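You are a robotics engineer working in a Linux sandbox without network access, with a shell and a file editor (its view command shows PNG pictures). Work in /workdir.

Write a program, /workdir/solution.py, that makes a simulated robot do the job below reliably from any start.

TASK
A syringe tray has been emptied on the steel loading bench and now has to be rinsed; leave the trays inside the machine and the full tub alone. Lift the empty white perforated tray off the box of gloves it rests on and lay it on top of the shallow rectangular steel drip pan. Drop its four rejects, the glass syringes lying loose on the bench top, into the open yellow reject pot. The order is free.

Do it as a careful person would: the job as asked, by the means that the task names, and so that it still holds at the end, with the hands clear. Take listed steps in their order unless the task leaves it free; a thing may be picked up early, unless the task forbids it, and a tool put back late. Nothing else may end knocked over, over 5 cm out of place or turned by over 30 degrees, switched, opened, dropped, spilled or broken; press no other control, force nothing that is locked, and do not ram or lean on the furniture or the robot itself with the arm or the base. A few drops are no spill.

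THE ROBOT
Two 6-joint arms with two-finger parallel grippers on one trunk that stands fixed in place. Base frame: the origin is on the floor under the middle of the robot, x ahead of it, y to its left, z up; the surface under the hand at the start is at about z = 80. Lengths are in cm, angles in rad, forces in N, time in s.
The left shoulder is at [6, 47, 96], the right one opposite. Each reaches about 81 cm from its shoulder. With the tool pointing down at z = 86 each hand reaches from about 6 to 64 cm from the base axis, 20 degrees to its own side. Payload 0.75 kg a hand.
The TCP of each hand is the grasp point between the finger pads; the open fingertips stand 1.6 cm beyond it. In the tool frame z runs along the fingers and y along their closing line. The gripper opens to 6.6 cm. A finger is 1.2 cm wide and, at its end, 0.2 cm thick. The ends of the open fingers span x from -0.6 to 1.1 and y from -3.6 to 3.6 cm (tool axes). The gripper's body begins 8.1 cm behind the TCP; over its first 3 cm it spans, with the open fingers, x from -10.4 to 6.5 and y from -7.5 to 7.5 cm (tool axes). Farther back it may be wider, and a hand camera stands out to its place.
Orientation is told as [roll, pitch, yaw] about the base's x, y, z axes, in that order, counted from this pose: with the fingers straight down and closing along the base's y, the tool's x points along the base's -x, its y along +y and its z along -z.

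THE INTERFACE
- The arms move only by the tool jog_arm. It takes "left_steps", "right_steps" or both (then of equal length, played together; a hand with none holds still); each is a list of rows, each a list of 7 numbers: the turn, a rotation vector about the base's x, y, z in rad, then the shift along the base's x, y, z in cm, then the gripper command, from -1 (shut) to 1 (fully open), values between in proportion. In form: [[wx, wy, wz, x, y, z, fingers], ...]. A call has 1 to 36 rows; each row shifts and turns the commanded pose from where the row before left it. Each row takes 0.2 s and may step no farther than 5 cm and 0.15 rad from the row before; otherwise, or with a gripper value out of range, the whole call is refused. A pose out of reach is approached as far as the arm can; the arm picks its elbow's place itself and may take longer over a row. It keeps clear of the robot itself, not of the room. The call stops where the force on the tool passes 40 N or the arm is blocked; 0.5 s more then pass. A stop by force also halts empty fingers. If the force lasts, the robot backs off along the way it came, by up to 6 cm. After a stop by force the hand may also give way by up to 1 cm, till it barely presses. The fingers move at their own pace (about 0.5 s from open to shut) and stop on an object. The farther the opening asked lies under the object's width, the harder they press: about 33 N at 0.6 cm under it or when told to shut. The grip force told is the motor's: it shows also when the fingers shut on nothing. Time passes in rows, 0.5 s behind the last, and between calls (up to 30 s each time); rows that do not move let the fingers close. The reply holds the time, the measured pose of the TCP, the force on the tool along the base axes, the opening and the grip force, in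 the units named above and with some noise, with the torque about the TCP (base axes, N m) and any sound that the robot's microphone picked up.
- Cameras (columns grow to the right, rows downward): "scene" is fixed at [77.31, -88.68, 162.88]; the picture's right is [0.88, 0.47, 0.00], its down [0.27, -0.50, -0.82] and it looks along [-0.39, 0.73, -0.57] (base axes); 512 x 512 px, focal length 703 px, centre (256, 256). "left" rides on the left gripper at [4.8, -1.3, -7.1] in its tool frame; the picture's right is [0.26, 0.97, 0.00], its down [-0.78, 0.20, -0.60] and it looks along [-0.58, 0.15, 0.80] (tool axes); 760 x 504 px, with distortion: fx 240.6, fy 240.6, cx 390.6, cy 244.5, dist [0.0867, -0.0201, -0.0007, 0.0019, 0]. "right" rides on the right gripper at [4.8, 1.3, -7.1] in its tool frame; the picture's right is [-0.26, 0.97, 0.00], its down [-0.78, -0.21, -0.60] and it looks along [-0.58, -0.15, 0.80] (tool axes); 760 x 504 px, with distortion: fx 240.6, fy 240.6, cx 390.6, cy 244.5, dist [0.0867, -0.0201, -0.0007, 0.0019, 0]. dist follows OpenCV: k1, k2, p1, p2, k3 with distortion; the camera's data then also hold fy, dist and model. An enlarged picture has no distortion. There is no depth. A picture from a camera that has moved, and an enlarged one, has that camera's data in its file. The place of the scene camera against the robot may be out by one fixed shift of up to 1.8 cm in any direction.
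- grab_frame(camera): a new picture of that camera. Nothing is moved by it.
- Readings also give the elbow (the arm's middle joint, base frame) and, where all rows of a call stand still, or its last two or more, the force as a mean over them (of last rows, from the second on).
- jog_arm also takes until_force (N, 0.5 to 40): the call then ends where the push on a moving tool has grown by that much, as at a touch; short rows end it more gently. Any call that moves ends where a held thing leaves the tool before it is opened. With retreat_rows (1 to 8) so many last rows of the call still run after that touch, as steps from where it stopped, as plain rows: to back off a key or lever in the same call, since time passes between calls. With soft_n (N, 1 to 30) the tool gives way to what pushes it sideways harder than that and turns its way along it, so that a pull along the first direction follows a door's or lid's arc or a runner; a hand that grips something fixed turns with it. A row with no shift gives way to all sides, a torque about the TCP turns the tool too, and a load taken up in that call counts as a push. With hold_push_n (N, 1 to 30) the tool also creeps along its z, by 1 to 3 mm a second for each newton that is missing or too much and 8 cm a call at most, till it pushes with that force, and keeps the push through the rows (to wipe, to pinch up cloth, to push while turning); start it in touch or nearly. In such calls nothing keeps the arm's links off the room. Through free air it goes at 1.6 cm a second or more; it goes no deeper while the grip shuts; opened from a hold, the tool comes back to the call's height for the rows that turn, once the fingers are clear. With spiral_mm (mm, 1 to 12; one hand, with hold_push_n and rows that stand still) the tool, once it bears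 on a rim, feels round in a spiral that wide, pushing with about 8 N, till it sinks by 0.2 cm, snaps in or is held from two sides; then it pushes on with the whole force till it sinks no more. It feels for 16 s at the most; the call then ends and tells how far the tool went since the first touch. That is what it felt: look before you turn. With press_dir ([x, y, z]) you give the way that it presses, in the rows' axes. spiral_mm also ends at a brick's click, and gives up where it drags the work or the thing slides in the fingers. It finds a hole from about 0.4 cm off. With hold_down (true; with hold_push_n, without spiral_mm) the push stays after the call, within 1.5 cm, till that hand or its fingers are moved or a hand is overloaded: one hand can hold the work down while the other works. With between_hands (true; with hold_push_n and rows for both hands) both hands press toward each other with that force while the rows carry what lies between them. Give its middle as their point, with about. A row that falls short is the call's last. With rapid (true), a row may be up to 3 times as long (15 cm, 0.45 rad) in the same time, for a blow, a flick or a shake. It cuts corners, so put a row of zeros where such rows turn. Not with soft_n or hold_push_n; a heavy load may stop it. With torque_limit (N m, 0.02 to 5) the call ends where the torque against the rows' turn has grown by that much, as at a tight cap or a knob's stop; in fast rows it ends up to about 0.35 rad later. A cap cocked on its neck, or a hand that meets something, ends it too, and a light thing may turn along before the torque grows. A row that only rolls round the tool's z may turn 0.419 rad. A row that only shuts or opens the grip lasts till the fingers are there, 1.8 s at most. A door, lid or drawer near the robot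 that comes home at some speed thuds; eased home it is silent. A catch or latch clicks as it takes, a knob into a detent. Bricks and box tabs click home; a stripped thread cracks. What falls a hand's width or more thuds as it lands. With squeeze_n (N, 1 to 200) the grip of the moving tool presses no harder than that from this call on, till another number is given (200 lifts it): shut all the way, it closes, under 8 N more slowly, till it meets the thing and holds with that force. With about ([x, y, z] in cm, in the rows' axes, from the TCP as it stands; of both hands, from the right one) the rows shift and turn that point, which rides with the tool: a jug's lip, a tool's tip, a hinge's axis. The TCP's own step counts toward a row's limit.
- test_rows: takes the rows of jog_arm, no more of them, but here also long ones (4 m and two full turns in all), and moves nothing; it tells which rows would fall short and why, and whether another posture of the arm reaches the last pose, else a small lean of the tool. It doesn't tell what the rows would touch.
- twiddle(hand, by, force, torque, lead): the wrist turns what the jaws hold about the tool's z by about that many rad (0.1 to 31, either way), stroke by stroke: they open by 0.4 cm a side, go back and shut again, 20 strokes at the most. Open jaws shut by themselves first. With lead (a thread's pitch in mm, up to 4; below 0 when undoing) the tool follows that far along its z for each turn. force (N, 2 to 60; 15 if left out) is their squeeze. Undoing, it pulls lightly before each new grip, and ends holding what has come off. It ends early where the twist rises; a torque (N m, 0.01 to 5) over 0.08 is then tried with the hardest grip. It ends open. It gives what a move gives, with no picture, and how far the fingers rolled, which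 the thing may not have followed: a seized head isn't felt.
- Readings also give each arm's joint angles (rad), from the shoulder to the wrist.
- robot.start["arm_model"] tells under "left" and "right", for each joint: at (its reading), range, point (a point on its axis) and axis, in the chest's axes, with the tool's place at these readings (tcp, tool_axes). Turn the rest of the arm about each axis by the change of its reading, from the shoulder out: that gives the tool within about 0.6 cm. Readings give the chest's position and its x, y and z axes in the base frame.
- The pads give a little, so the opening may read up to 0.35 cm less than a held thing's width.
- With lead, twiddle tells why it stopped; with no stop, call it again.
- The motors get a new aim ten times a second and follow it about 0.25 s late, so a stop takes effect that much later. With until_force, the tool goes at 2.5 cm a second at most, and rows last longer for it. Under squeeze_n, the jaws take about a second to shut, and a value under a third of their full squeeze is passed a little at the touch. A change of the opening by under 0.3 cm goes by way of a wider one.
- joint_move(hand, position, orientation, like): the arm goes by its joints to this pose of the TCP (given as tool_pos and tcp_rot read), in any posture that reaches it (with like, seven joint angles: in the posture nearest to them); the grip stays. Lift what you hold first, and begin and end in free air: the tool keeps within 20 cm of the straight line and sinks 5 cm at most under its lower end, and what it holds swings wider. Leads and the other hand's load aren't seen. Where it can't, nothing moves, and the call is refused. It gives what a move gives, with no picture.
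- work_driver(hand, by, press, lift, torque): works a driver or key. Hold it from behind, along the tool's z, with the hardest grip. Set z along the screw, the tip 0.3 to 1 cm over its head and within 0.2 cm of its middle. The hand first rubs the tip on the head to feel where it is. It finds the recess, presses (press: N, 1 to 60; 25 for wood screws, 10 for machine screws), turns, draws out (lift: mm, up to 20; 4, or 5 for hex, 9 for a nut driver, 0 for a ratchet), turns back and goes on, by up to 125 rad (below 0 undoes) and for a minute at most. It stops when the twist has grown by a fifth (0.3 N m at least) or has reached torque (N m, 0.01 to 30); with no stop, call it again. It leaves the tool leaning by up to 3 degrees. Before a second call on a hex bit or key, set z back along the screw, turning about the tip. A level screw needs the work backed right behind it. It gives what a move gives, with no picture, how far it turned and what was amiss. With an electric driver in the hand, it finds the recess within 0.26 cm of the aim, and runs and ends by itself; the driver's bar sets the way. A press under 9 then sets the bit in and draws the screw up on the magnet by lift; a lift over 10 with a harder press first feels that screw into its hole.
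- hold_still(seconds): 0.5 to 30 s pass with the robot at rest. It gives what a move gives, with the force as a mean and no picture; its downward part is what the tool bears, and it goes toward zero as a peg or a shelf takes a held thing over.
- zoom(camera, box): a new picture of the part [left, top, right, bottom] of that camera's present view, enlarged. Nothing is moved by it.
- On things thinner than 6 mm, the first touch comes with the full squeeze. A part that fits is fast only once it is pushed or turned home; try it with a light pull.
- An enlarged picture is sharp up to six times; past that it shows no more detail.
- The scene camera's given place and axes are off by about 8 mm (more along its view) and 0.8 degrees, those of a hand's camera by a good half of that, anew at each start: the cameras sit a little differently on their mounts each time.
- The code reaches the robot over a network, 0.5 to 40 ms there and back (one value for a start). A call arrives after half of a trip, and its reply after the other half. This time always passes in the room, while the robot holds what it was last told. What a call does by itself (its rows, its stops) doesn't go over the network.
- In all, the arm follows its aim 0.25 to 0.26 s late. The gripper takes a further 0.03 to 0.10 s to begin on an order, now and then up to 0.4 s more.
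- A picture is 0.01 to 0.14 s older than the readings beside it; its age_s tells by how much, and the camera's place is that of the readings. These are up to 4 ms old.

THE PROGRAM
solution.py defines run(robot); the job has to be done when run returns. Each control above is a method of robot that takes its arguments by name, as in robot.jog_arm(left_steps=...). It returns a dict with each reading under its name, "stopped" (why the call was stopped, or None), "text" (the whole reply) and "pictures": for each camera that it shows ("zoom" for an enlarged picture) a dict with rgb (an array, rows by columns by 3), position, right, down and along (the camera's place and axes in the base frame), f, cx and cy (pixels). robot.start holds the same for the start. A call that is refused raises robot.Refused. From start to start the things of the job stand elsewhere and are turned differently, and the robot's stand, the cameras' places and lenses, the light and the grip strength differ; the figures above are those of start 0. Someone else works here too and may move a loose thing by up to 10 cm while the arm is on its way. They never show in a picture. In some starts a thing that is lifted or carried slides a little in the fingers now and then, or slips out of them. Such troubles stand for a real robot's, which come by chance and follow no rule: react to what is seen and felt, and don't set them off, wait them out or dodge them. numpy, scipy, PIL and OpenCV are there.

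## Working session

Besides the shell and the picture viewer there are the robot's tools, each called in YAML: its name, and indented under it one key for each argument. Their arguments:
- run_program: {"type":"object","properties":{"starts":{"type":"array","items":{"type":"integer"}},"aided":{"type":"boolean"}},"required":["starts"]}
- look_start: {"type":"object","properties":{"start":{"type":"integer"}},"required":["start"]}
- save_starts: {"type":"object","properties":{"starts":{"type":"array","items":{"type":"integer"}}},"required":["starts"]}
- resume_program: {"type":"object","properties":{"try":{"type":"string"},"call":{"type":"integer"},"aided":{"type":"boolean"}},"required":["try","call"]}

Start 0 reads:
clock: 0.0
left_tool_pos: [27.63, 8.95, 112.39]
left_tcp_rot: [0.009, 0.005, 0.0]
left_wrist_force: [-0.4, 0.1, 0.3]
left_ft_torque: [0.04, 0.03, -0.04]
left_gripper_width: 6.6
left_grasp_force: 0.0
left_joint angles: [1.054, 0.346, 0.0, 0.88, 0.0, 1.927, 1.052]
left_elbow: [13.62, 33.3, 122.12]
right_tool_pos: [25.95, -13.01, 110.3]
right_tcp_rot: [-0.01, 0.005, 0.0]
right_wrist_force: [-0.7, -0.3, -0.9]
right_ft_torque: [0.05, 0.01, 0.0]
right_gripper_width: 6.58
right_grasp_force: 0.0
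right_joint angles: [1.04, 0.143, 0.0, 1.246, 0.0, 1.766, 1.038]
right_elbow: [11.1, -38.13, 124.95]
chest position: [0.01, -0.01, 96.01]
chest axes: [[1.0, -0.0002, 0.0], [0.0002, 1.0, 0.0], [0.0, 0.0, 1.0]]
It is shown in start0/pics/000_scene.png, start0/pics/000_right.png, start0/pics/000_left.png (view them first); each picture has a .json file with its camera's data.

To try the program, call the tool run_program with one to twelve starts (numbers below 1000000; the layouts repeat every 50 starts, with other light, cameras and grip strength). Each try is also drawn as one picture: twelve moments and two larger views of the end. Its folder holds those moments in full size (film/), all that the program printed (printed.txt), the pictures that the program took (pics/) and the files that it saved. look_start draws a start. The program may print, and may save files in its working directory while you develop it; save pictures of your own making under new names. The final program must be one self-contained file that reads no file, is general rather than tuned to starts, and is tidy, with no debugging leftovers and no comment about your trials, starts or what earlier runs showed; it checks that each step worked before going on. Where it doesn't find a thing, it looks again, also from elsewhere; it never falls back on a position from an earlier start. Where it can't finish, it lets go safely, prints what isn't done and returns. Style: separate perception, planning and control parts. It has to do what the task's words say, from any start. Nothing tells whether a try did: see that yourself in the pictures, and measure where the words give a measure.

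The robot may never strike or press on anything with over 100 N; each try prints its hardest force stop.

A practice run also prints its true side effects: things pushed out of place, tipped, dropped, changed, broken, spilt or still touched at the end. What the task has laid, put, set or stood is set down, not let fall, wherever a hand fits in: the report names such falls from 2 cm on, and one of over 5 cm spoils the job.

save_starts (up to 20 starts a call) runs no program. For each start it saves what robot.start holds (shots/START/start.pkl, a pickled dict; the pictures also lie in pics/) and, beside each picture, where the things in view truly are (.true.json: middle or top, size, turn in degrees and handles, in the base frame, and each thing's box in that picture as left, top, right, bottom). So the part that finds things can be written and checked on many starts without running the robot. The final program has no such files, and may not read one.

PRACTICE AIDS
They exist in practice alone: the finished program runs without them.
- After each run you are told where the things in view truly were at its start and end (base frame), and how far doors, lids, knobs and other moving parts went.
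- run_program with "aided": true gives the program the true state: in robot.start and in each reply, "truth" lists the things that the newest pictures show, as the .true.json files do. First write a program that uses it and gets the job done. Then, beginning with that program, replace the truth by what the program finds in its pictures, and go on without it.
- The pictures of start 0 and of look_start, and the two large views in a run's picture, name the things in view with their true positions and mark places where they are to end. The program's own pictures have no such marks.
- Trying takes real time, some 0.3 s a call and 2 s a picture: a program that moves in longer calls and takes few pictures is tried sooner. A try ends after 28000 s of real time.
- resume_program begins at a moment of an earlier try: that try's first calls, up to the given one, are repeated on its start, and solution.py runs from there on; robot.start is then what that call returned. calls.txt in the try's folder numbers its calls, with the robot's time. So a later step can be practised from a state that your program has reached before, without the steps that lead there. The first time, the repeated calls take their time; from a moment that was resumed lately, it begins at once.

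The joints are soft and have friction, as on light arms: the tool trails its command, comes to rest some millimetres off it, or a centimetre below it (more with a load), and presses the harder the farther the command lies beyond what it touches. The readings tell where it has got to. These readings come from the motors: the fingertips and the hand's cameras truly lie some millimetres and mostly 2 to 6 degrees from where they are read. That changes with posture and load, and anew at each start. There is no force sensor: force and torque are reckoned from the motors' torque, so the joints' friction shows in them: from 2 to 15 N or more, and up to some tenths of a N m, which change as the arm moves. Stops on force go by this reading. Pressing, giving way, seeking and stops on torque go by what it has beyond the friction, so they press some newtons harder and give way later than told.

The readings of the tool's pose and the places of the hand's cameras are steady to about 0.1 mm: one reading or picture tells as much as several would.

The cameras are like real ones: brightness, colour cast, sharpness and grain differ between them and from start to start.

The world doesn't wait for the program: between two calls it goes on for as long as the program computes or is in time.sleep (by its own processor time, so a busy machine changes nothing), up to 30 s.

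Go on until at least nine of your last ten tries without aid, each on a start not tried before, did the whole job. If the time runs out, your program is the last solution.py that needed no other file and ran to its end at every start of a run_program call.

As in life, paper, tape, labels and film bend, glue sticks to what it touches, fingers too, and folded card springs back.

```bash
cd /workdir; ls -laR . | head -50; cat start0/pics/*.json; nproc; free -g; python3 -V; pip list 2>/dev/null
```

```text
.:
total 16
drwxr-xr-x  4 agent agent 4096 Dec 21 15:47 .
drwxr-xr-x 22 root  root  4096 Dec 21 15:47 ..
drwxr-xr-x  2 agent agent 4096 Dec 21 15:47 pics
drwxr-xr-x  3 agent agent 4096 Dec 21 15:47 start0

./pics:
total 8
drwxr-xr-x 2 agent agent 4096 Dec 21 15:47 .
drwxr-xr-x 4 agent agent 4096 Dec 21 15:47 ..

./start0:
total 12
drwxr-xr-x 3 agent agent 4096 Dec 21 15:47 .
drwxr-xr-x 4 agent agent 4096 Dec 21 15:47 ..
drwxr-xr-x 2 agent agent 4096 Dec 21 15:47 pics

./start0/pics:
total 1280
drwxr-xr-x 2 agent agent   4096 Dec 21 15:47 .
drwxr-xr-x 3 agent agent   4096 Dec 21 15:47 ..
-rw-r--r-- 1 agent agent    274 Jan  1  1970 000_left.json
-rw-r--r-- 1 agent agent 472830 Jan  1  1970 000_left.png
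-rw-r--r-- 1 agent agent    277 Jan  1  1970 000_right.json
-rw-r--r-- 1 agent agent 453641 Jan  1  1970 000_right.png
-rw-r--r-- 1 agent agent    193 Jan  1  1970 000_scene.json
-rw-r--r-- 1 agent agent 359785 Jan  1  1970 000_scene.png
{"position": [22.85, 7.56, 119.41], "right": [-0.2559, 0.9666, 0.0114], "down": [0.7797, 0.1994, 0.5935], "along": [0.5715, 0.1607, -0.8048], "f": 240.6, "cx": 390.6, "cy": 244.5, "fy": 240.6, "dist": [0.0867, -0.0201, -0.0007, 0.0019, 0], "model": "radial", "age_s": 0.031}{"position": [21.22, -11.76, 117.43], "right": [0.2551, 0.9668, -0.0113], "down": [0.7803, -0.1989, 0.593], "along": [0.5711, -0.1601, -0.8052], "f": 240.6, "cx": 390.6, "cy": 244.5, "fy": 240.6, "dist": [0.0867, -0.0201, -0.0007, 0.0019, 0], "model": "radial", "age_s": 0.021}{"position": [77.31, -88.68, 162.88], "right": [0.881, 0.4731, 0.0], "down": [0.268, -0.499, -0.8241], "along": [-0.3899, 0.7261, -0.5664], "f": 703.4, "cx": 256.0, "cy": 256.0, "age_s": 0.037}2
               total        used        free      shared  buff/cache   available
Mem:               3           0           3           0           0           3
Swap:              0           0           0
Python 3.13.15
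```

View /workdir/start0/pics/000_scene.png

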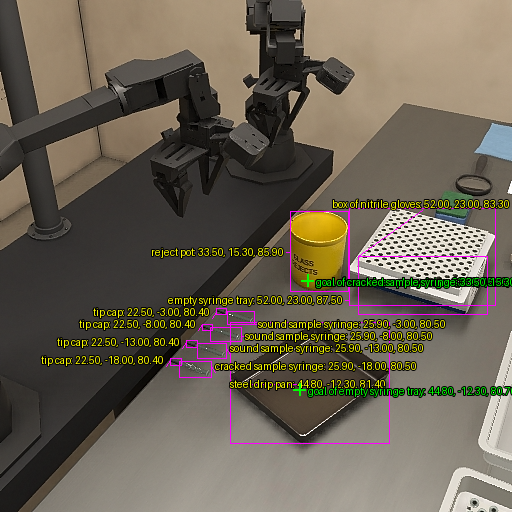

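View /workdir/start0/pics/000_right.png

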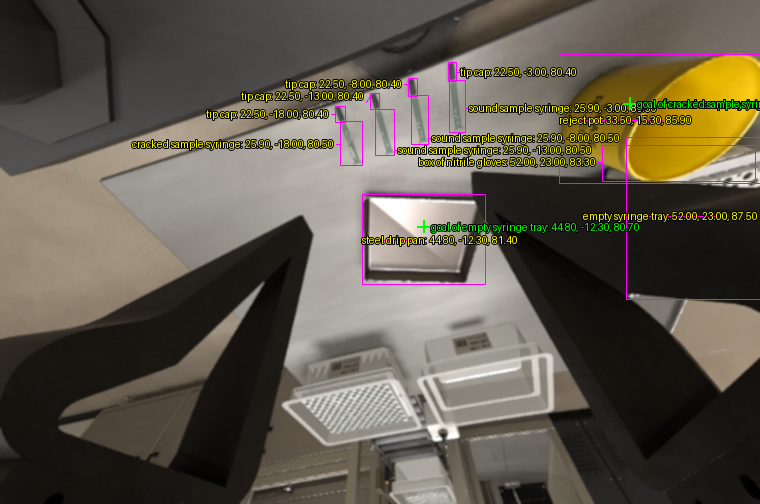

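View /workdir/start0/pics/000_left.png

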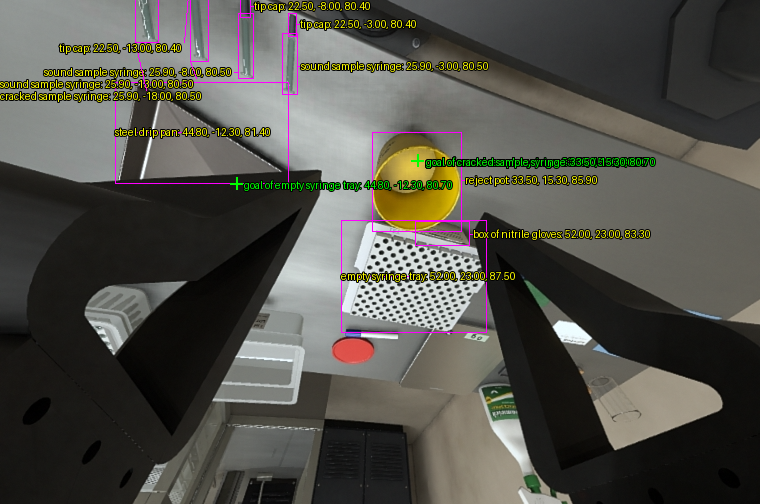

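save_starts:
  starts: [0,1,2,3,4,5,6,7,8,9,10,11,12,13,14,15,16,17,18,19]

```text
shots/0: start.pkl, pics/000_scene.true.json, pics/000_right.true.json, pics/000_left.true.json
shots/1: start.pkl, pics/000_scene.true.json, pics/000_right.true.json, pics/000_left.true.json
shots/2: start.pkl, pics/000_scene.true.json, pics/000_right.true.json, pics/000_left.true.json
shots/3: start.pkl, pics/000_scene.true.json, pics/000_right.true.json, pics/000_left.true.json
shots/4: start.pkl, pics/000_scene.true.json, pics/000_right.true.json, pics/000_left.true.json
shots/5: start.pkl, pics/000_scene.true.json, pics/000_right.true.json, pics/000_left.true.json
shots/6: start.pkl, pics/000_scene.true.json, pics/000_right.true.json, pics/000_left.true.json
shots/7: start.pkl, pics/000_scene.true.json, pics/000_right.true.json, pics/000_left.true.json
shots/8: start.pkl, pics/000_scene.true.json, pics/000_right.true.json, pics/000_left.true.json
shots/9: start.pkl, pics/000_scene.true.json, pics/000_right.true.json, pics/000_left.true.json
shots/10: start.pkl, pics/000_scene.true.json, pics/000_right.true.json, pics/000_left.true.json
shots/11: start.pkl, pics/000_scene.true.json, pics/000_right.true.json, pics/000_left.true.json
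shots/12: start.pkl, pics/000_scene.true.json, pics/000_right.true.json, pics/000_left.true.json
shots/13: start.pkl, pics/000_scene.true.json, pics/000_right.true.json, pics/000_left.true.json
shots/14: start.pkl, pics/000_scene.true.json, pics/000_right.true.json, pics/000_left.true.json
shots/15: start.pkl, pics/000_scene.true.json, pics/000_right.true.json, pics/000_left.true.json
shots/16: start.pkl, pics/000_scene.true.json, pics/000_right.true.json, pics/000_left.true.json
shots/17: start.pkl, pics/000_scene.true.json, pics/000_right.true.json, pics/000_left.true.json
shots/18: start.pkl, pics/000_scene.true.json, pics/000_right.true.json, pics/000_left.true.json
shots/19: start.pkl, pics/000_scene.true.json, pics/000_right.true.json, pics/000_left.true.json
```

look_start:
  start: 1

```text
clock: 0.0
left_tool_pos: [28.81, 3.77, 110.19]
left_tcp_rot: [0.012, 0.007, 0.0]
left_wrist_force: [0.2, -0.3, 0.8]
left_ft_torque: [0.0, -0.03, -0.02]
left_gripper_width: 6.59
left_grasp_force: 0.0
left_joint angles: [1.086, 0.614, 0.0, 0.506, 0.0, 2.035, 1.084]
left_elbow: [16.24, 27.33, 116.82]
right_tool_pos: [32.07, -26.92, 110.51]
right_tcp_rot: [-0.003, 0.007, 0.002]
right_wrist_force: [0.0, 0.6, 0.6]
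right_ft_torque: [0.05, 0.0, 0.02]
right_gripper_width: 6.59
right_grasp_force: 0.1
right_joint angles: [0.656, -0.087, 0.0, 1.522, 0.002, 1.714, 0.654]
right_elbow: [8.78, -45.14, 126.48]
chest position: [0.02, -0.0, 95.99]
chest axes: [[1.0, 0.0, 0.0], [0.0, 1.0, 0.0], [0.0, 0.0, 1.0]]
pictures: runs/002_start1/pics/000_scene.png, runs/002_start1/pics/000_right.png, runs/002_start1/pics/000_left.png
```

```bash
cd /workdir; ls -la shots/0 shots/0/pics; cat shots/0/pics/000_scene.true.json; echo; cat shots/0/pics/000_right.true.json; python3 -c "
import pickle,pprint
d=pickle.load(open('shots/0/start.pkl','rb'))
for k,v in d.items():
    if k=='pictures':
        for c,p in v.items():
            print(c,{a:(b if a!='rgb' else b.shape) for a,b in p.items()})
    else: print(k,repr(v))
"; python3 -c "
import numpy,scipy,PIL,cv2;print(numpy.__version__,scipy.__version__,PIL.__version__,cv2.__version__)"; python3 -c "import matplotlib"; python3 -c "import torch"; python3 -c "import sklearn"; python3 -c "import mujoco"; which gcc g++
```

```text
shots/0:
total 3032
drwxr-xr-x  3 agent agent    4096 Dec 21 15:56 .
drwxr-xr-x 22 agent agent    4096 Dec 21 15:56 ..
drwxr-xr-x  2 agent agent    4096 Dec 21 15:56 pics
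-rw-r--r--  1 agent agent 3089547 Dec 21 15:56 start.pkl

shots/0/pics:
total 1272
drwxr-xr-x 2 agent agent   4096 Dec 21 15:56 .
drwxr-xr-x 3 agent agent   4096 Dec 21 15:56 ..
-rw-r--r-- 1 agent agent    274 Jan  1  1970 000_left.json
-rw-r--r-- 1 agent agent 467103 Jan  1  1970 000_left.png
-rw-r--r-- 1 agent agent   1991 Jan  1  1970 000_left.true.json
-rw-r--r-- 1 agent agent    277 Jan  1  1970 000_right.json
-rw-r--r-- 1 agent agent 444489 Jan  1  1970 000_right.png
-rw-r--r-- 1 agent agent   2025 Jan  1  1970 000_right.true.json
-rw-r--r-- 1 agent agent    193 Jan  1  1970 000_scene.json
-rw-r--r-- 1 agent agent 349125 Jan  1  1970 000_scene.png
-rw-r--r-- 1 agent agent   2033 Jan  1  1970 000_scene.true.json
{"time_s": 0.0, "things": [{"name": "empty syringe tray", "centre": [52.0, 23.0, 87.5], "size": [24.0, 21.2, 1.9], "yaw": -90.0, "tilt": 0, "foot_top_z": [86.6, 88.5], "box": [349, 208, 495, 305]}, {"name": "steel drip pan", "centre": [44.8, -12.3, 81.4], "size": [20.0, 17.0, 2.8], "yaw": -110.0, "tilt": 0, "foot_top_z": [80.0, 82.8], "box": [230, 322, 389, 443]}, {"name": "sound sample syringe", "centre": [25.9, -3.0, 80.5], "size": [1.2, 1.1, 6.6], "yaw": -90.0, "tilt": 92, "foot_top_z": [79.8, 81.1], "box": [227, 311, 254, 324]}, {"name": "reject pot", "centre": [33.5, 15.3, 85.9], "size": [10.8, 10.8, 11.7], "yaw": -10.0, "tilt": 0, "foot_top_z": [80.0, 91.7], "box": [290, 211, 348, 291]}, {"name": "sound sample syringe", "centre": [25.9, -8.0, 80.5], "size": [1.2, 1.1, 6.6], "yaw": -90.0, "tilt": 92, "foot_top_z": [79.8, 81.1], "box": [210, 327, 241, 341]}, {"name": "sound sample syringe", "centre": [25.9, -13.0, 80.5], "size": [1.2, 1.1, 6.6], "yaw": -90.0, "tilt": 92, "foot_top_z": [79.8, 81.1], "box": [197, 343, 226, 358]}, {"name": "cracked sample syringe",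 "centre": [25.9, -18.0, 80.5], "size": [1.2, 1.1, 6.6], "yaw": -90.0, "tilt": 92, "foot_top_z": [79.8, 81.1], "box": [179, 361, 211, 377]}, {"name": "tip cap", "centre": [22.5, -13.0, 80.4], "size": [0.7, 0.7, 1.7], "yaw": -90.0, "tilt": 91, "foot_top_z": [80.0, 80.8], "box": [186, 340, 197, 347]}, {"name": "tip cap", "centre": [22.5, -8.0, 80.4], "size": [0.7, 0.7, 1.7], "yaw": -90.0, "tilt": 91, "foot_top_z": [80.0, 80.8], "box": [202, 324, 212, 330]}, {"name": "tip cap", "centre": [22.5, -18.0, 80.4], "size": [0.7, 0.7, 1.7], "yaw": -90.0, "tilt": 91, "foot_top_z": [80.0, 80.8], "box": [170, 358, 181, 365]}, {"name": "tip cap", "centre": [22.5, -3.0, 80.4], "size": [0.7, 0.7, 1.7], "yaw": -90.0, "tilt": 91, "foot_top_z": [80.0, 80.8], "box": [216, 308, 226, 314]}, {"name": "box of nitrile gloves", "centre": [52.0, 23.0, 83.3], "size": [21.5, 12.2, 6.6], "yaw": 0.0, "tilt": 0, "foot_top_z": [80.0, 86.6], "box": [358, 256, 487, 314]}]}
{"time_s": 0.0, "things": [{"name": "empty syringe tray", "centre": [52.0, 23.0, 87.5], "size": [24.0, 21.2, 1.9], "yaw": -90.0, "tilt": 0, "foot_top_z": [86.6, 88.5], "box": [626, 137, 805, 299]}, {"name": "steel drip pan", "centre": [44.8, -12.3, 81.4], "size": [20.0, 17.0, 2.8], "yaw": -110.0, "tilt": 0, "foot_top_z": [80.0, 82.8], "box": [362, 194, 485, 284]}, {"name": "sound sample syringe", "centre": [25.9, -3.0, 80.5], "size": [1.2, 1.1, 6.6], "yaw": -90.0, "tilt": 92, "foot_top_z": [79.8, 81.1], "box": [449, 80, 465, 132]}, {"name": "reject pot", "centre": [33.5, 15.3, 85.9], "size": [10.8, 10.8, 11.7], "yaw": -10.0, "tilt": 0, "foot_top_z": [80.0, 91.7], "box": [559, 54, 767, 183]}, {"name": "sound sample syringe", "centre": [25.9, -8.0, 80.5], "size": [1.2, 1.1, 6.6], "yaw": -90.0, "tilt": 92, "foot_top_z": [79.8, 81.1], "box":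 [411, 95, 428, 144]}, {"name": "sound sample syringe", "centre": [25.9, -13.0, 80.5], "size": [1.2, 1.1, 6.6], "yaw": -90.0, "tilt": 92, "foot_top_z": [79.8, 81.1], "box": [375, 109, 394, 155]}, {"name": "cracked sample syringe", "centre": [25.9, -18.0, 80.5], "size": [1.2, 1.1, 6.6], "yaw": -90.0, "tilt": 92, "foot_top_z": [79.8, 81.1], "box": [340, 121, 362, 165]}, {"name": "tip cap", "centre": [22.5, -13.0, 80.4], "size": [0.7, 0.7, 1.7], "yaw": -90.0, "tilt": 91, "foot_top_z": [80.0, 80.8], "box": [370, 93, 379, 109]}, {"name": "tip cap", "centre": [22.5, -8.0, 80.4], "size": [0.7, 0.7, 1.7], "yaw": -90.0, "tilt": 91, "foot_top_z": [80.0, 80.8], "box": [408, 78, 417, 96]}, {"name": "tip cap", "centre": [22.5, -18.0, 80.4], "size": [0.7, 0.7, 1.7], "yaw": -90.0, "tilt": 91, "foot_top_z": [80.0, 80.8], "box": [335, 106, 345, 122]}, {"name": "tip cap", "centre": [22.5, -3.0, 80.4], "size": [0.7, 0.7, 1.7], "yaw": -90.0, "tilt": 91, "foot_top_z": [80.0, 80.8], "box": [448, 62, 456, 81]}, {"name": "box of nitrile gloves", "centre": [52.0, 23.0, 83.3], "size": [21.5, 12.2, 6.6], "yaw": 0.0, "tilt": 0, "foot_top_z": [80.0, 86.6], "box": [602, 145, 755, 181]}]}stopped None
text 'clock: 0.0\nleft_tool_pos: [27.63, 8.95, 112.39]\nleft_tcp_rot: [0.009, 0.005, 0.0]\nleft_wrist_force: [-0.4, 0.1, 0.3]\nleft_ft_torque: [0.04, 0.03, -0.04]\nleft_gripper_width: 6.6\nleft_grasp_force: 0.0\nleft_joint angles: [1.054, 0.346, 0.0, 0.88, 0.0, 1.927, 1.052]\nleft_elbow: [13.62, 33.3, 122.12]\nright_tool_pos: [25.95, -13.01, 110.3]\nright_tcp_rot: [-0.01, 0.005, 0.0]\nright_wrist_force: [-0.7, -0.3, -0.9]\nright_ft_torque: [0.05, 0.01, 0.0]\nright_gripper_width: 6.58\nright_grasp_force: 0.0\nright_joint angles: [1.04, 0.143, 0.0, 1.246, 0.0, 1.766, 1.038]\nright_elbow: [11.1, -38.13, 124.95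]\nchest position: [0.01, -0.01, 96.01]\nchest axes: [[1.0, -0.0002, 0.0], [0.0002, 1.0, 0.0], [0.0, 0.0, 1.0]]'
clock 0.0
left_tool_pos [27.63, 8.95, 112.39]
left_tcp_rot [0.009, 0.005, 0.0]
left_wrist_force [-0.4, 0.1, 0.3]
left_ft_torque [0.04, 0.03, -0.04]
left_gripper_width 6.6
left_grasp_force 0.0
left_joint angles [1.054, 0.346, 0.0, 0.88, 0.0, 1.927, 1.052]
left_elbow [13.62, 33.3, 122.12]
right_tool_pos [25.95, -13.01, 110.3]
right_tcp_rot [-0.01, 0.005, 0.0]
right_wrist_force [-0.7, -0.3, -0.9]
right_ft_torque [0.05, 0.01, 0.0]
right_gripper_width 6.58
right_grasp_force 0.0
right_joint angles [1.04, 0.143, 0.0, 1.246, 0.0, 1.766, 1.038]
right_elbow [11.1, -38.13, 124.95]
chest position [0.01, -0.01, 96.01]
chest axes [[1.0, -0.0002, 0.0], [0.0002, 1.0, 0.0], [0.0, 0.0, 1.0]]
scene {'position': array([ 77.31, -88.68, 162.88]), 'right': array([0.881 , 0.4731, 0.    ]), 'down': array([ 0.268 , -0.499 , -0.8241]), 'along': array([-0.3899,  0.7261, -0.5664]), 'f': 703.4, 'cx': 256.0, 'cy': 256.0, 'age_s': 0.037, 'rgb': (512, 512, 3)}
right {'position': array([ 21.22, -11.76, 117.43]), 'right': array([ 0.2551,  0.9668, -0.0113]), 'down': array([ 0.7803, -0.1989,  0.593 ]), 'along': array([ 0.5711, -0.1601, -0.8052]), 'f': 240.6, 'cx': 390.6, 'cy': 244.5, 'fy': 240.6, 'dist': array([ 0.0867, -0.0201, -0.0007,  0.0019,  0.    ]), 'model': 'radial', 'age_s': 0.021, 'rgb': (504, 760, 3)}
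left {'position': array([ 22.85,   7.56, 119.41]), 'right': array([-0.2559,  0.9666,  0.0114]), 'down': array([0.7797, 0.1994, 0.5935]), 'along': array([ 0.5715,  0.1607, -0.8048]), 'f': 240.6, 'cx': 390.6, 'cy': 244.5, 'fy': 240.6, 'dist': array([ 0.0867, -0.0201, -0.0007,  0.0019,  0.    ]), 'model': 'radial', 'age_s': 0.031, 'rgb': (504, 760, 3)}
arm_model {'left': {'at': [1.05383, 0.34523, 0.0, 0.88052, 0.0007, 1.92719, 1.05313], 'range': [[-3.05433, 3.05433], [-1.81514, 1.22173], [0.0, 0.0], [0.03491, 3.10669], [-3.05433, 3.05433], [-1.8326, 2.19911], [-3.05433, 3.05433]], 'point': [[6.0, 47.0, -4.81], [6.0, 47.0, 0.0], [6.0, 47.0, 0.0], [13.79, 33.3, 26.22], [23.09, 16.94, 32.98], [27.74, 8.76, 36.37], [27.67, 8.86, 25.89]], 'axis': [[0.0, 0.0, -1.0], [0.8694, 0.4942, 0.0], [0.0, 0.0, 0.0], [0.8694, 0.4942, 0.0], [-0.465, 0.8181, -0.3384], [0.8695, 0.494, -0.0007], [0.0062, -0.0095, 0.9999]], 'slides': [False, False, False, False, False, False, False], 'tcp': [27.62, 8.95, 16.39], 'tool_axes': [[-1.0, 0.0002, 0.0054], [0.0002, 1.0, 0.0095], [-0.0054, 0.0095, -0.9999]]}, 'right': {'at': [1.04004, 0.14242, 0.0, 1.24617, 0.00052, 1.76558, 1.03865], 'range': [[-3.05433, 3.05433], [-1.81514, 1.22173], [0.0, 0.0], [0.03491, 3.10669], [-3.05433, 3.05433], [-1.8326, 2.19911], [-3.05433, 3.05433]], 'point': [[6.0, -47.0, -4.8], [6.0, -47.0, 0.0], [6.0, -47.0, 0.0], [11.14, -38.25, 28.85], [21.09, -21.28, 32.48], [26.07, -12.8, 34.29], [26.0, -12.91, 23.82]], 'axis': [[0.0, 0.0, 1.0], [-0.8625, 0.5061, 0.0], [0.0, 0.0, 0.0], [-0.8625, 0.5061, 0.0], [0.4977, 0.8482, 0.1813], [-0.8625, 0.506, 0.0006], [-0.0068, -0.0104, -0.9999]], 'slides': [False, False, False, False, False, False, False], 'tcp': [25.94, -13.01, 14.32], 'tool_axes': [[-1.0, -0.0007, 0.006], [-0.0007, 0.9999,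 -0.0104], [-0.006, -0.0104, -0.9999]]}}
2.3.5 1.16.1 12.3.0 4.12.0Traceback (most recent call last):
  File "<string>", line 1, in <module>
    import matplotlib
ModuleNotFoundError: No module named 'matplotlib'
Traceback (most recent call last):
  File "<string>", line 1, in <module>
    import torch
ModuleNotFoundError: No module named 'torch'
Traceback (most recent call last):
  File "<string>", line 1, in <module>
    import sklearn
ModuleNotFoundError: No module named 'sklearn'
which: no gcc in (/usr/local/sbin:/usr/local/bin:/usr/sbin:/usr/bin:/sbin:/bin)
which: no g++ in (/usr/local/sbin:/usr/local/bin:/usr/sbin:/usr/bin:/sbin:/bin)
```

save_starts:
  starts: [20,21,22,23,24,25,26,27,28,29,30,31,32,33,34,35,36,37,38,39]

```text
shots/20: start.pkl, pics/000_scene.true.json, pics/000_right.true.json, pics/000_left.true.json
shots/21: start.pkl, pics/000_scene.true.json, pics/000_right.true.json, pics/000_left.true.json
shots/22: start.pkl, pics/000_scene.true.json, pics/000_right.true.json, pics/000_left.true.json
shots/23: start.pkl, pics/000_scene.true.json, pics/000_right.true.json, pics/000_left.true.json
shots/24: start.pkl, pics/000_scene.true.json, pics/000_right.true.json, pics/000_left.true.json
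shots/25: start.pkl, pics/000_scene.true.json, pics/000_right.true.json, pics/000_left.true.json
shots/26: start.pkl, pics/000_scene.true.json, pics/000_right.true.json, pics/000_left.true.json
shots/27: start.pkl, pics/000_scene.true.json, pics/000_right.true.json, pics/000_left.true.json
shots/28: start.pkl, pics/000_scene.true.json, pics/000_right.true.json, pics/000_left.true.json
shots/29: start.pkl, pics/000_scene.true.json, pics/000_right.true.json, pics/000_left.true.json
shots/30: start.pkl, pics/000_scene.true.json, pics/000_right.true.json, pics/000_left.true.json
shots/31: start.pkl, pics/000_scene.true.json, pics/000_right.true.json, pics/000_left.true.json
shots/32: start.pkl, pics/000_scene.true.json, pics/000_right.true.json, pics/000_left.true.json
shots/33: start.pkl, pics/000_scene.true.json, pics/000_right.true.json, pics/000_left.true.json
shots/34: start.pkl, pics/000_scene.true.json, pics/000_right.true.json, pics/000_left.true.json
shots/35: start.pkl, pics/000_scene.true.json, pics/000_right.true.json, pics/000_left.true.json
shots/36: start.pkl, pics/000_scene.true.json, pics/000_right.true.json, pics/000_left.true.json
shots/37: start.pkl, pics/000_scene.true.json, pics/000_right.true.json, pics/000_left.true.json
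shots/38: start.pkl, pics/000_scene.true.json, pics/000_right.true.json, pics/000_left.true.json
shots/39: start.pkl, pics/000_scene.true.json, pics/000_right.true.json, pics/000_left.true.json
```

```bash
cd /workdir; mkdir -p dev; cat > dev/summ.py <<'E'
import json,pickle,numpy as np,cv2,glob
for s in range(40):
    th={}
    for c in ['scene','right','left']:
        for t in json.load(open(f'shots/{s}/pics/000_{c}.true.json'))['things']:
            th[(t['name'],tuple(t['centre']))]=t
    d=pickle.load(open(f'shots/{s}/start.pkl','rb'))
    o=f"{s}: "
    for n in ['empty syringe tray','box of nitrile gloves','steel drip pan','reject pot']:
        for k,t in th.items():
            if k[0]==n: o+=f"{n.split()[-1]} {t['centre']} y{t['yaw']:.0f} "+(f"{t['size']} " if s<4 else '')
    o+='\n     syr '+' '.join(f"{t['centre'][:2]}y{t['yaw']:.0f}" for k,t in th.items() if 'sample' in k[0])
    o+=' other '+str({k[0] for k in th if k[0] not in ['empty syringe tray','box of nitrile gloves','steel drip pan','reject pot','tip cap'] and 'sample' not in k[0]})
    o+=f" sh {d['arm_model']['left']['point'][1]} chest {d['chest position']} cam {d['scene']['position']}"
    print(o)
ims=[cv2.imread(f'shots/{s}/pics/000_scene.png') for s in range(12)]
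cv2.imwrite('dev/m.png',np.vstack([np.hstack(ims[i*4:i*4+4]) for i in range(3)]))
E
python3 dev/summ.py
```

```text
Traceback (most recent call last):
  File "/workdir/dev/summ.py", line 14, in <module>
    o+=f" sh {d['arm_model']['left']['point'][1]} chest {d['chest position']} cam {d['scene']['position']}"
                                                                                   ~^^^^^^^^^
KeyError: 'scene'
```

View /workdir/dev/m.png

```text
The path /workdir/dev/m.png does not exist. Please provide a valid path.
```

```bash
cd /workdir; sed -i "s/d\['scene'\]/d['pictures']['scene']/" dev/summ.py; python3 dev/summ.py
```

```text
0: tray [52.0, 23.0, 87.5] y-90 [24.0, 21.2, 1.9] gloves [52.0, 23.0, 83.3] y0 [21.5, 12.2, 6.6] pan [44.8, -12.3, 81.4] y-110 [20.0, 17.0, 2.8] pot [33.5, 15.3, 85.9] y-10 [10.8, 10.8, 11.7] 
     syr [25.9, -3.0]y-90 [25.9, -8.0]y-90 [25.9, -13.0]y-90 [25.9, -18.0]y-90 other set() sh [6.0, 47.0, 0.0] chest [0.01, -0.01, 96.01] cam [ 77.31 -88.68 162.88]
1: tray [52.0, 18.0, 87.5] y-90 [24.0, 21.2, 1.9] gloves [52.0, 18.0, 83.3] y0 [21.5, 12.2, 6.6] pan [44.0, -18.1, 81.4] y15 [20.0, 17.0, 2.8] pot [33.3, 14.6, 85.9] y171 [10.8, 10.8, 11.7] 
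     syr [25.9, -8.0]y-90 [25.9, -13.0]y-90 [25.9, -18.0]y-90 [25.9, -23.0]y-90 other set() sh [6.0, 47.0, 0.0] chest [0.02, -0.0, 95.99] cam [ 80.97  52.48 148.67]
2: tray [52.0, 23.0, 87.5] y-90 [24.0, 21.2, 1.9] pan [45.9, -4.8, 81.4] y60 [20.0, 17.0, 2.8] pot [31.3, 15.6, 85.9] y94 [10.8, 10.8, 11.7] 
     syr [25.9, -3.0]y-90 [25.9, -8.0]y-90 [25.9, -13.0]y-90 [25.9, -18.0]y-90 other {'batch card', 'magnifying glass', 'wiping cloth', 'sponge'} sh [6.0, 47.0, 0.0] chest [0.01, 0.02, 95.99] cam [ 93.09  10.27 176.2 ]
3: tray [57.0, 28.0, 87.5] y-90 [24.0, 21.2, 1.9] pan [60.2, -12.8, 81.4] y48 [20.0, 17.0, 2.8] pot [35.9, 27.4, 85.9] y120 [10.8, 10.8, 11.7] 
     syr [30.9, 2.0]y-90 [30.9, -3.0]y-90 [30.9, -8.0]y-90 [30.9, -13.0]y-90 other {'left bench drawer', 'magnifying glass', 'sponge'} sh [6.0, 47.0, 0.0] chest [-0.01, -0.02, 95.99] cam [ 32.2   89.2  184.99]
4: tray [57.0, 23.0, 87.5] y-90 pan [60.2, -7.5, 81.4] y-82 pot [32.6, 20.4, 85.9] y-172 
     syr [30.9, -3.0]y-90 [30.9, -8.0]y-90 [30.9, -13.0]y-90 [30.9, -18.0]y-90 other {'right bench drawer', 'magnifying glass', 'sponge'} sh [6.0, 47.0, 0.0] chest [-0.0, 0.01, 95.98] cam [112.13  50.24 166.58]
5: tray [52.0, 18.0, 87.5] y-90 pan [52.6, -18.7, 81.4] y-174 pot [29.0, 7.8, 85.9] y5 
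     syr [25.9, -8.0]y-90 [25.9, -13.0]y-90 [25.9, -18.0]y-90 [25.9, -23.0]y-90 other {'batch card', 'magnifying glass', 'wiping cloth', 'sponge'} sh [6.0, 47.0, 0.0] chest [0.0, 0.0, 95.99] cam [143.8   15.48 181.9 ]
6: tray [57.0, 18.0, 87.5] y-90 pan [54.5, -14.6, 81.4] y100 pot [32.3, 14.0, 85.9] y-160 
     syr [30.9, -8.0]y-90 [30.9, -13.0]y-90 [30.9, -18.0]y-90 [30.9, -23.0]y-90 other {'batch card', 'magnifying glass', 'wiping cloth', 'sponge'} sh [6.0, 47.0, 0.0] chest [-0.0, 0.01, 95.99] cam [ 88.83  72.18 170.53]
7: tray [52.0, 18.0, 87.5] y-90 pan [44.5, -10.1, 81.4] y51 pot [28.1, 15.4, 85.9] y1 
     syr [25.9, -8.0]y-90 [25.9, -13.0]y-90 [25.9, -18.0]y-90 [25.9, -23.0]y-90 other {'batch card', 'magnifying glass', 'wiping cloth', 'sponge'} sh [6.0, 47.0, 0.0] chest [0.02, -0.0, 96.0] cam [ 53.36  80.62 175.65]
8: tray [52.0, 18.0, 87.5] y-90 pan [48.0, -20.5, 81.4] y-32 pot [32.5, 16.9, 85.9] y155 
     syr [25.9, -8.0]y-90 [25.9, -13.0]y-90 [25.9, -18.0]y-90 [25.9, -23.0]y-90 other {'batch card', 'magnifying glass', 'wiping cloth', 'sponge'} sh [6.0, 47.0, 0.0] chest [-0.0, 0.0, 95.98] cam [ 90.79  41.69 183.55]
9: tray [52.0, 23.0, 87.5] y-90 pan [50.0, -11.9, 81.4] y-28 pot [28.8, 20.9, 85.9] y123 
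     syr [25.9, -3.0]y-90 [25.9, -8.0]y-90 [25.9, -13.0]y-90 [25.9, -18.0]y-90 other {'batch card', 'sponge', 'magnifying glass', 'left bench drawer', 'wiping cloth'} sh [6.0, 47.0, 0.0] chest [-0.0, 0.0, 95.99] cam [ 11.57  83.26 182.66]
10: tray [52.0, 28.0, 87.5] y-90 gloves [52.0, 28.0, 83.3] y0 pan [46.7, -7.9, 81.4] y178 pot [32.8, 20.2, 85.9] y21 
     syr [25.9, 2.0]y-90 [25.9, -3.0]y-90 [25.9, -8.0]y-90 [25.9, -13.0]y-90 other {'right bench drawer'} sh [6.0, 47.0, 0.0] chest [-0.0, 0.01, 96.02] cam [ 84.77 -35.56 149.59]
11: tray [57.0, 28.0, 87.5] y-90 pan [47.8, -7.9, 81.4] y73 pot [32.3, 23.7, 85.9] y80 
     syr [30.9, 2.0]y-90 [30.9, -3.0]y-90 [30.9, -8.0]y-90 [30.9, -13.0]y-90 other {'left bench drawer', 'magnifying glass', 'sponge'} sh [6.0, 47.0, 0.0] chest [-0.02, 0.01, 95.99] cam [ 95.97  57.07 174.25]
12: tray [57.0, 28.0, 87.5] y-90 pan [56.5, -13.7, 81.4] y135 pot [32.3, 22.7, 85.9] y-90 
     syr [30.9, 2.0]y-90 [30.9, -3.0]y-90 [30.9, -8.0]y-90 [30.9, -13.0]y-90 other {'left bench drawer', 'magnifying glass', 'sponge'} sh [6.0, 47.0, 0.0] chest [-0.01, -0.01, 95.99] cam [113.51 -19.84 160.65]
13: tray [52.0, 28.0, 87.5] y-90 gloves [52.0, 28.0, 83.3] y0 pan [54.2, 5.5, 81.4] y151 pot [28.3, 18.8, 85.9] y147 
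     syr [25.9, 2.0]y-90 [25.9, -3.0]y-90 [25.9, -8.0]y-90 [25.9, -13.0]y-90 other set() sh [6.0, 47.0, 0.0] chest [-0.0, 0.02, 95.99] cam [ 65.39 -47.24 155.85]
14: tray [52.0, 23.0, 87.5] y-90 pan [45.3, -2.5, 81.4] y-129 pot [30.1, 19.5, 85.9] y176 
     syr [25.9, -3.0]y-90 [25.9, -8.0]y-90 [25.9, -13.0]y-90 [25.9, -18.0]y-90 other {'batch card', 'magnifying glass', 'wiping cloth', 'sponge'} sh [6.0, 47.0, 0.0] chest [0.02, -0.0, 95.99] cam [102.43  64.8  155.67]
15: tray [52.0, 18.0, 87.5] y-90 gloves [52.0, 18.0, 83.3] y0 pan [47.2, -1.9, 81.4] y69 pot [27.2, 8.6, 85.9] y103 
     syr [25.9, -8.0]y-90 [25.9, -13.0]y-90 [25.9, -18.0]y-90 [25.9, -23.0]y-90 other set() sh [6.0, 47.0, 0.0] chest [0.0, -0.01, 96.02] cam [ 37.56  64.2  152.77]
16: tray [52.0, 23.0, 87.5] y-90 pan [55.3, 2.5, 81.4] y-32 pot [28.3, 17.3, 85.9] y-131 
     syr [25.9, -3.0]y-90 [25.9, -8.0]y-90 [25.9, -13.0]y-90 [25.9, -18.0]y-90 other {'batch card', 'magnifying glass', 'wiping cloth', 'sponge'} sh [6.0, 47.0, 0.0] chest [-0.01, -0.01, 96.0] cam [ 86.73 -32.25 161.62]
17: tray [52.0, 23.0, 87.5] y-90 pan [56.4, -9.7, 81.4] y78 pot [31.3, 7.4, 85.9] y-132 
     syr [25.9, -3.0]y-90 [25.9, -8.0]y-90 [25.9, -13.0]y-90 [25.9, -18.0]y-90 other {'batch card', 'magnifying glass', 'wiping cloth', 'sponge'} sh [6.0, 47.0, 0.0] chest [-0.02, 0.01, 96.0] cam [135.41  31.28 193.95]
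18: tray [52.0, 23.0, 87.5] y-90 pan [52.9, -1.1, 81.4] y72 pot [26.0, 9.4, 85.9] y-5 
     syr [25.9, -3.0]y-90 [25.9, -8.0]y-90 [25.9, -13.0]y-90 [25.9, -18.0]y-90 other {'batch card', 'magnifying glass', 'wiping cloth', 'sponge'} sh [6.0, 47.0, 0.0] chest [0.0, 0.0, 96.01] cam [-18.78 -33.   158.85]
19: tray [52.0, 23.0, 87.5] y-90 gloves [52.0, 23.0, 83.3] y0 pan [51.3, -6.6, 81.4] y-99 pot [26.4, 17.7, 85.9] y-173 
     syr [25.9, -3.0]y-90 [25.9, -8.0]y-90 [25.9, -13.0]y-90 [25.9, -18.0]y-90 other set() sh [6.0, 47.0, 0.0] chest [-0.0, -0.01, 96.01] cam [ 66.48  61.76 160.41]
20: tray [52.0, 23.0, 87.5] y-90 pan [49.8, 0.0, 81.4] y-91 pot [27.2, 12.5, 85.9] y43 
     syr [25.9, -3.0]y-90 [25.9, -8.0]y-90 [25.9, -13.0]y-90 [25.9, -18.0]y-90 other {'batch card', 'magnifying glass', 'wiping cloth', 'sponge'} sh [6.0, 47.0, 0.0] chest [0.01, -0.01, 96.01] cam [ 70.47 -34.88 165.18]
21: tray [52.0, 23.0, 87.5] y-90 pan [59.5, 3.6, 81.4] y102 pot [29.8, 10.1, 85.9] y-48 
     syr [25.9, -3.0]y-90 [25.9, -8.0]y-90 [25.9, -13.0]y-90 [25.9, -18.0]y-90 other {'batch card', 'magnifying glass', 'wiping cloth', 'sponge'} sh [6.0, 47.0, 0.0] chest [0.01, 0.01, 96.01] cam [ 86.42  56.14 180.94]
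22: tray [52.0, 23.0, 87.5] y-90 pan [45.8, -13.2, 81.4] y147 pot [33.3, 8.0, 85.9] y-93 
     syr [25.9, -3.0]y-90 [25.9, -8.0]y-90 [25.9, -13.0]y-90 [25.9, -18.0]y-90 other {'batch card', 'magnifying glass', 'wiping cloth', 'sponge'} sh [6.0, 47.0, 0.0] chest [0.01, 0.02, 96.0] cam [-28.74 -36.22 157.26]
23: tray [52.0, 23.0, 87.5] y-90 gloves [52.0, 23.0, 83.3] y0 pan [42.3, -10.5, 81.4] y177 pot [26.9, 13.2, 85.9] y140 
     syr [25.9, -3.0]y-90 [25.9, -8.0]y-90 [25.9, -13.0]y-90 [25.9, -18.0]y-90 other set() sh [6.0, 47.0, 0.0] chest [0.02, -0.01, 95.99] cam [ 74.03  63.38 145.27]
24: tray [52.0, 23.0, 87.5] y-90 pan [53.8, -8.7, 81.4] y95 pot [30.0, 11.1, 85.9] y65 
     syr [25.9, -3.0]y-90 [25.9, -8.0]y-90 [25.9, -13.0]y-90 [25.9, -18.0]y-90 other {'batch card', 'magnifying glass', 'wiping cloth', 'sponge'} sh [6.0, 47.0, 0.0] chest [0.0, 0.0, 96.02] cam [112.94  11.87 159.96]
25: tray [57.0, 23.0, 87.5] y-90 pan [58.2, -15.4, 81.4] y47 pot [36.3, 13.1, 85.9] y-3 
     syr [30.9, -3.0]y-90 [30.9, -8.0]y-90 [30.9, -13.0]y-90 [30.9, -18.0]y-90 other {'batch card', 'right bench drawer', 'magnifying glass', 'sponge'} sh [6.0, 47.0, 0.0] chest [-0.01, 0.0, 96.01] cam [125.03  46.25 154.85]
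26: tray [52.0, 23.0, 87.5] y-90 gloves [52.0, 23.0, 83.3] y0 pan [55.1, -17.6, 81.4] y-24 pot [30.9, 10.4, 85.9] y-66 
     syr [25.9, -3.0]y-90 [25.9, -8.0]y-90 [25.9, -13.0]y-90 [25.9, -18.0]y-90 other set() sh [6.0, 47.0, 0.0] chest [-0.0, -0.0, 96.0] cam [112.44 -21.71 145.98]
27: tray [57.0, 28.0, 87.5] y-90 pan [60.9, -14.3, 81.4] y-72 pot [37.4, 11.3, 85.9] y99 
     syr [30.9, 2.0]y-90 [30.9, -3.0]y-90 [30.9, -8.0]y-90 [30.9, -13.0]y-90 other {'left bench drawer', 'magnifying glass', 'sponge'} sh [6.0, 47.0, 0.0] chest [0.01, -0.01, 96.01] cam [ 78.88 -89.86 174.9 ]
28: tray [52.0, 23.0, 87.5] y-90 pan [55.7, 1.5, 81.4] y62 pot [32.2, 11.0, 85.9] y142 
     syr [25.9, -3.0]y-90 [25.9, -8.0]y-90 [25.9, -13.0]y-90 [25.9, -18.0]y-90 other {'batch card', 'magnifying glass', 'wiping cloth', 'sponge'} sh [6.0, 47.0, 0.0] chest [0.0, 0.02, 96.01] cam [ 71.82 -38.31 165.03]
29: tray [52.0, 18.0, 87.5] y-90 pan [59.3, -0.9, 81.4] y96 pot [30.3, 9.0, 85.9] y155 
     syr [25.9, -8.0]y-90 [25.9, -13.0]y-90 [25.9, -18.0]y-90 [25.9, -23.0]y-90 other {'batch card', 'magnifying glass', 'wiping cloth', 'sponge'} sh [6.0, 47.0, 0.0] chest [-0.01, -0.0, 95.99] cam [105.25  23.46 167.91]
30: tray [52.0, 23.0, 87.5] y-90 pan [49.7, -4.0, 81.4] y61 pot [30.5, 18.0, 85.9] y-13 
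     syr [25.9, -3.0]y-90 [25.9, -8.0]y-90 [25.9, -13.0]y-90 [25.9, -18.0]y-90 other {'batch card', 'magnifying glass', 'wiping cloth', 'sponge'} sh [6.0, 47.0, 0.0] chest [0.02, -0.01, 96.01] cam [ 88.39  15.75 182.54]
31: tray [57.0, 23.0, 87.5] y-90 pan [63.7, -13.4, 81.4] y-4 pot [33.6, 20.5, 85.9] y-99 
     syr [30.9, -3.0]y-90 [30.9, -8.0]y-90 [30.9, -13.0]y-90 [30.9, -18.0]y-90 other {'magnifying glass', 'sponge'} sh [6.0, 47.0, 0.0] chest [0.0, -0.0, 95.99] cam [ 98.11  80.3  167.62]
32: tray [52.0, 23.0, 87.5] y-90 pan [46.8, -14.6, 81.4] y78 pot [31.9, 19.3, 85.9] y37 
     syr [25.9, -3.0]y-90 [25.9, -8.0]y-90 [25.9, -13.0]y-90 [25.9, -18.0]y-90 other {'batch card', 'magnifying glass', 'wiping cloth', 'sponge'} sh [6.0, 47.0, 0.0] chest [0.01, 0.01, 96.0] cam [104.84  69.09 152.33]
33: tray [52.0, 23.0, 87.5] y-90 pan [47.7, -5.7, 81.4] y-85 pot [30.3, 19.1, 85.9] y-161 
     syr [25.9, -3.0]y-90 [25.9, -8.0]y-90 [25.9, -13.0]y-90 [25.9, -18.0]y-90 other {'batch card', 'magnifying glass', 'wiping cloth', 'sponge'} sh [6.0, 47.0, 0.0] chest [0.01, -0.0, 95.99] cam [ 90.78 -27.76 155.27]
34: tray [52.0, 28.0, 87.5] y-90 gloves [52.0, 28.0, 83.3] y0 pan [47.0, -12.1, 81.4] y151 pot [28.8, 16.2, 85.9] y-113 
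     syr [25.9, 2.0]y-90 [25.9, -3.0]y-90 [25.9, -8.0]y-90 [25.9, -13.0]y-90 other {'right bench drawer'} sh [6.0, 47.0, 0.0] chest [-0.01, -0.01, 96.01] cam [ 60.09 -58.24 155.5 ]
35: tray [57.0, 28.0, 87.5] y-90 gloves [57.0, 28.0, 83.3] y0 pan [51.8, -11.0, 81.4] y46 pot [35.0, 23.1, 85.9] y-71 
     syr [30.9, 2.0]y-90 [30.9, -3.0]y-90 [30.9, -8.0]y-90 [30.9, -13.0]y-90 other set() sh [6.0, 47.0, 0.0] chest [-0.0, 0.01, 95.99] cam [107.31 -23.61 147.27]
36: tray [52.0, 23.0, 87.5] y-90 pan [48.9, -16.4, 81.4] y155 pot [32.1, 8.8, 85.9] y-171 
     syr [25.9, -3.0]y-90 [25.9, -8.0]y-90 [25.9, -13.0]y-90 [25.9, -18.0]y-90 other {'batch card', 'magnifying glass', 'wiping cloth', 'sponge'} sh [6.0, 47.0, 0.0] chest [-0.0, 0.02, 96.01] cam [117.13  42.56 154.51]
37: tray [52.0, 18.0, 87.5] y-90 gloves [52.0, 18.0, 83.3] y0 pan [53.9, -8.7, 81.4] y-11 pot [27.6, 5.6, 85.9] y57 
     syr [25.9, -8.0]y-90 [25.9, -13.0]y-90 [25.9, -18.0]y-90 [25.9, -23.0]y-90 other set() sh [6.0, 47.0, 0.0] chest [0.0, -0.0, 95.99] cam [ 98.29 -34.69 144.26]
38: tray [52.0, 28.0, 87.5] y-90 gloves [52.0, 28.0, 83.3] y0 pan [48.3, -10.2, 81.4] y128 pot [31.1, 22.7, 85.9] y-169 
     syr [25.9, 2.0]y-90 [25.9, -3.0]y-90 [25.9, -8.0]y-90 [25.9, -13.0]y-90 other {'right bench drawer'} sh [6.0, 47.0, 0.0] chest [-0.0, 0.01, 96.01] cam [ 72.83 -53.19 153.32]
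39: tray [52.0, 28.0, 87.5] y-90 pan [44.9, -9.3, 81.4] y135 pot [30.3, 17.7, 85.9] y40 
     syr [25.9, 2.0]y-90 [25.9, -3.0]y-90 [25.9, -8.0]y-90 [25.9, -13.0]y-90 other {'batch card', 'magnifying glass', 'sponge'} sh [6.0, 47.0, 0.0] chest [0.01, 0.0, 96.0] cam [ 76.78 -35.3  168.45]
```

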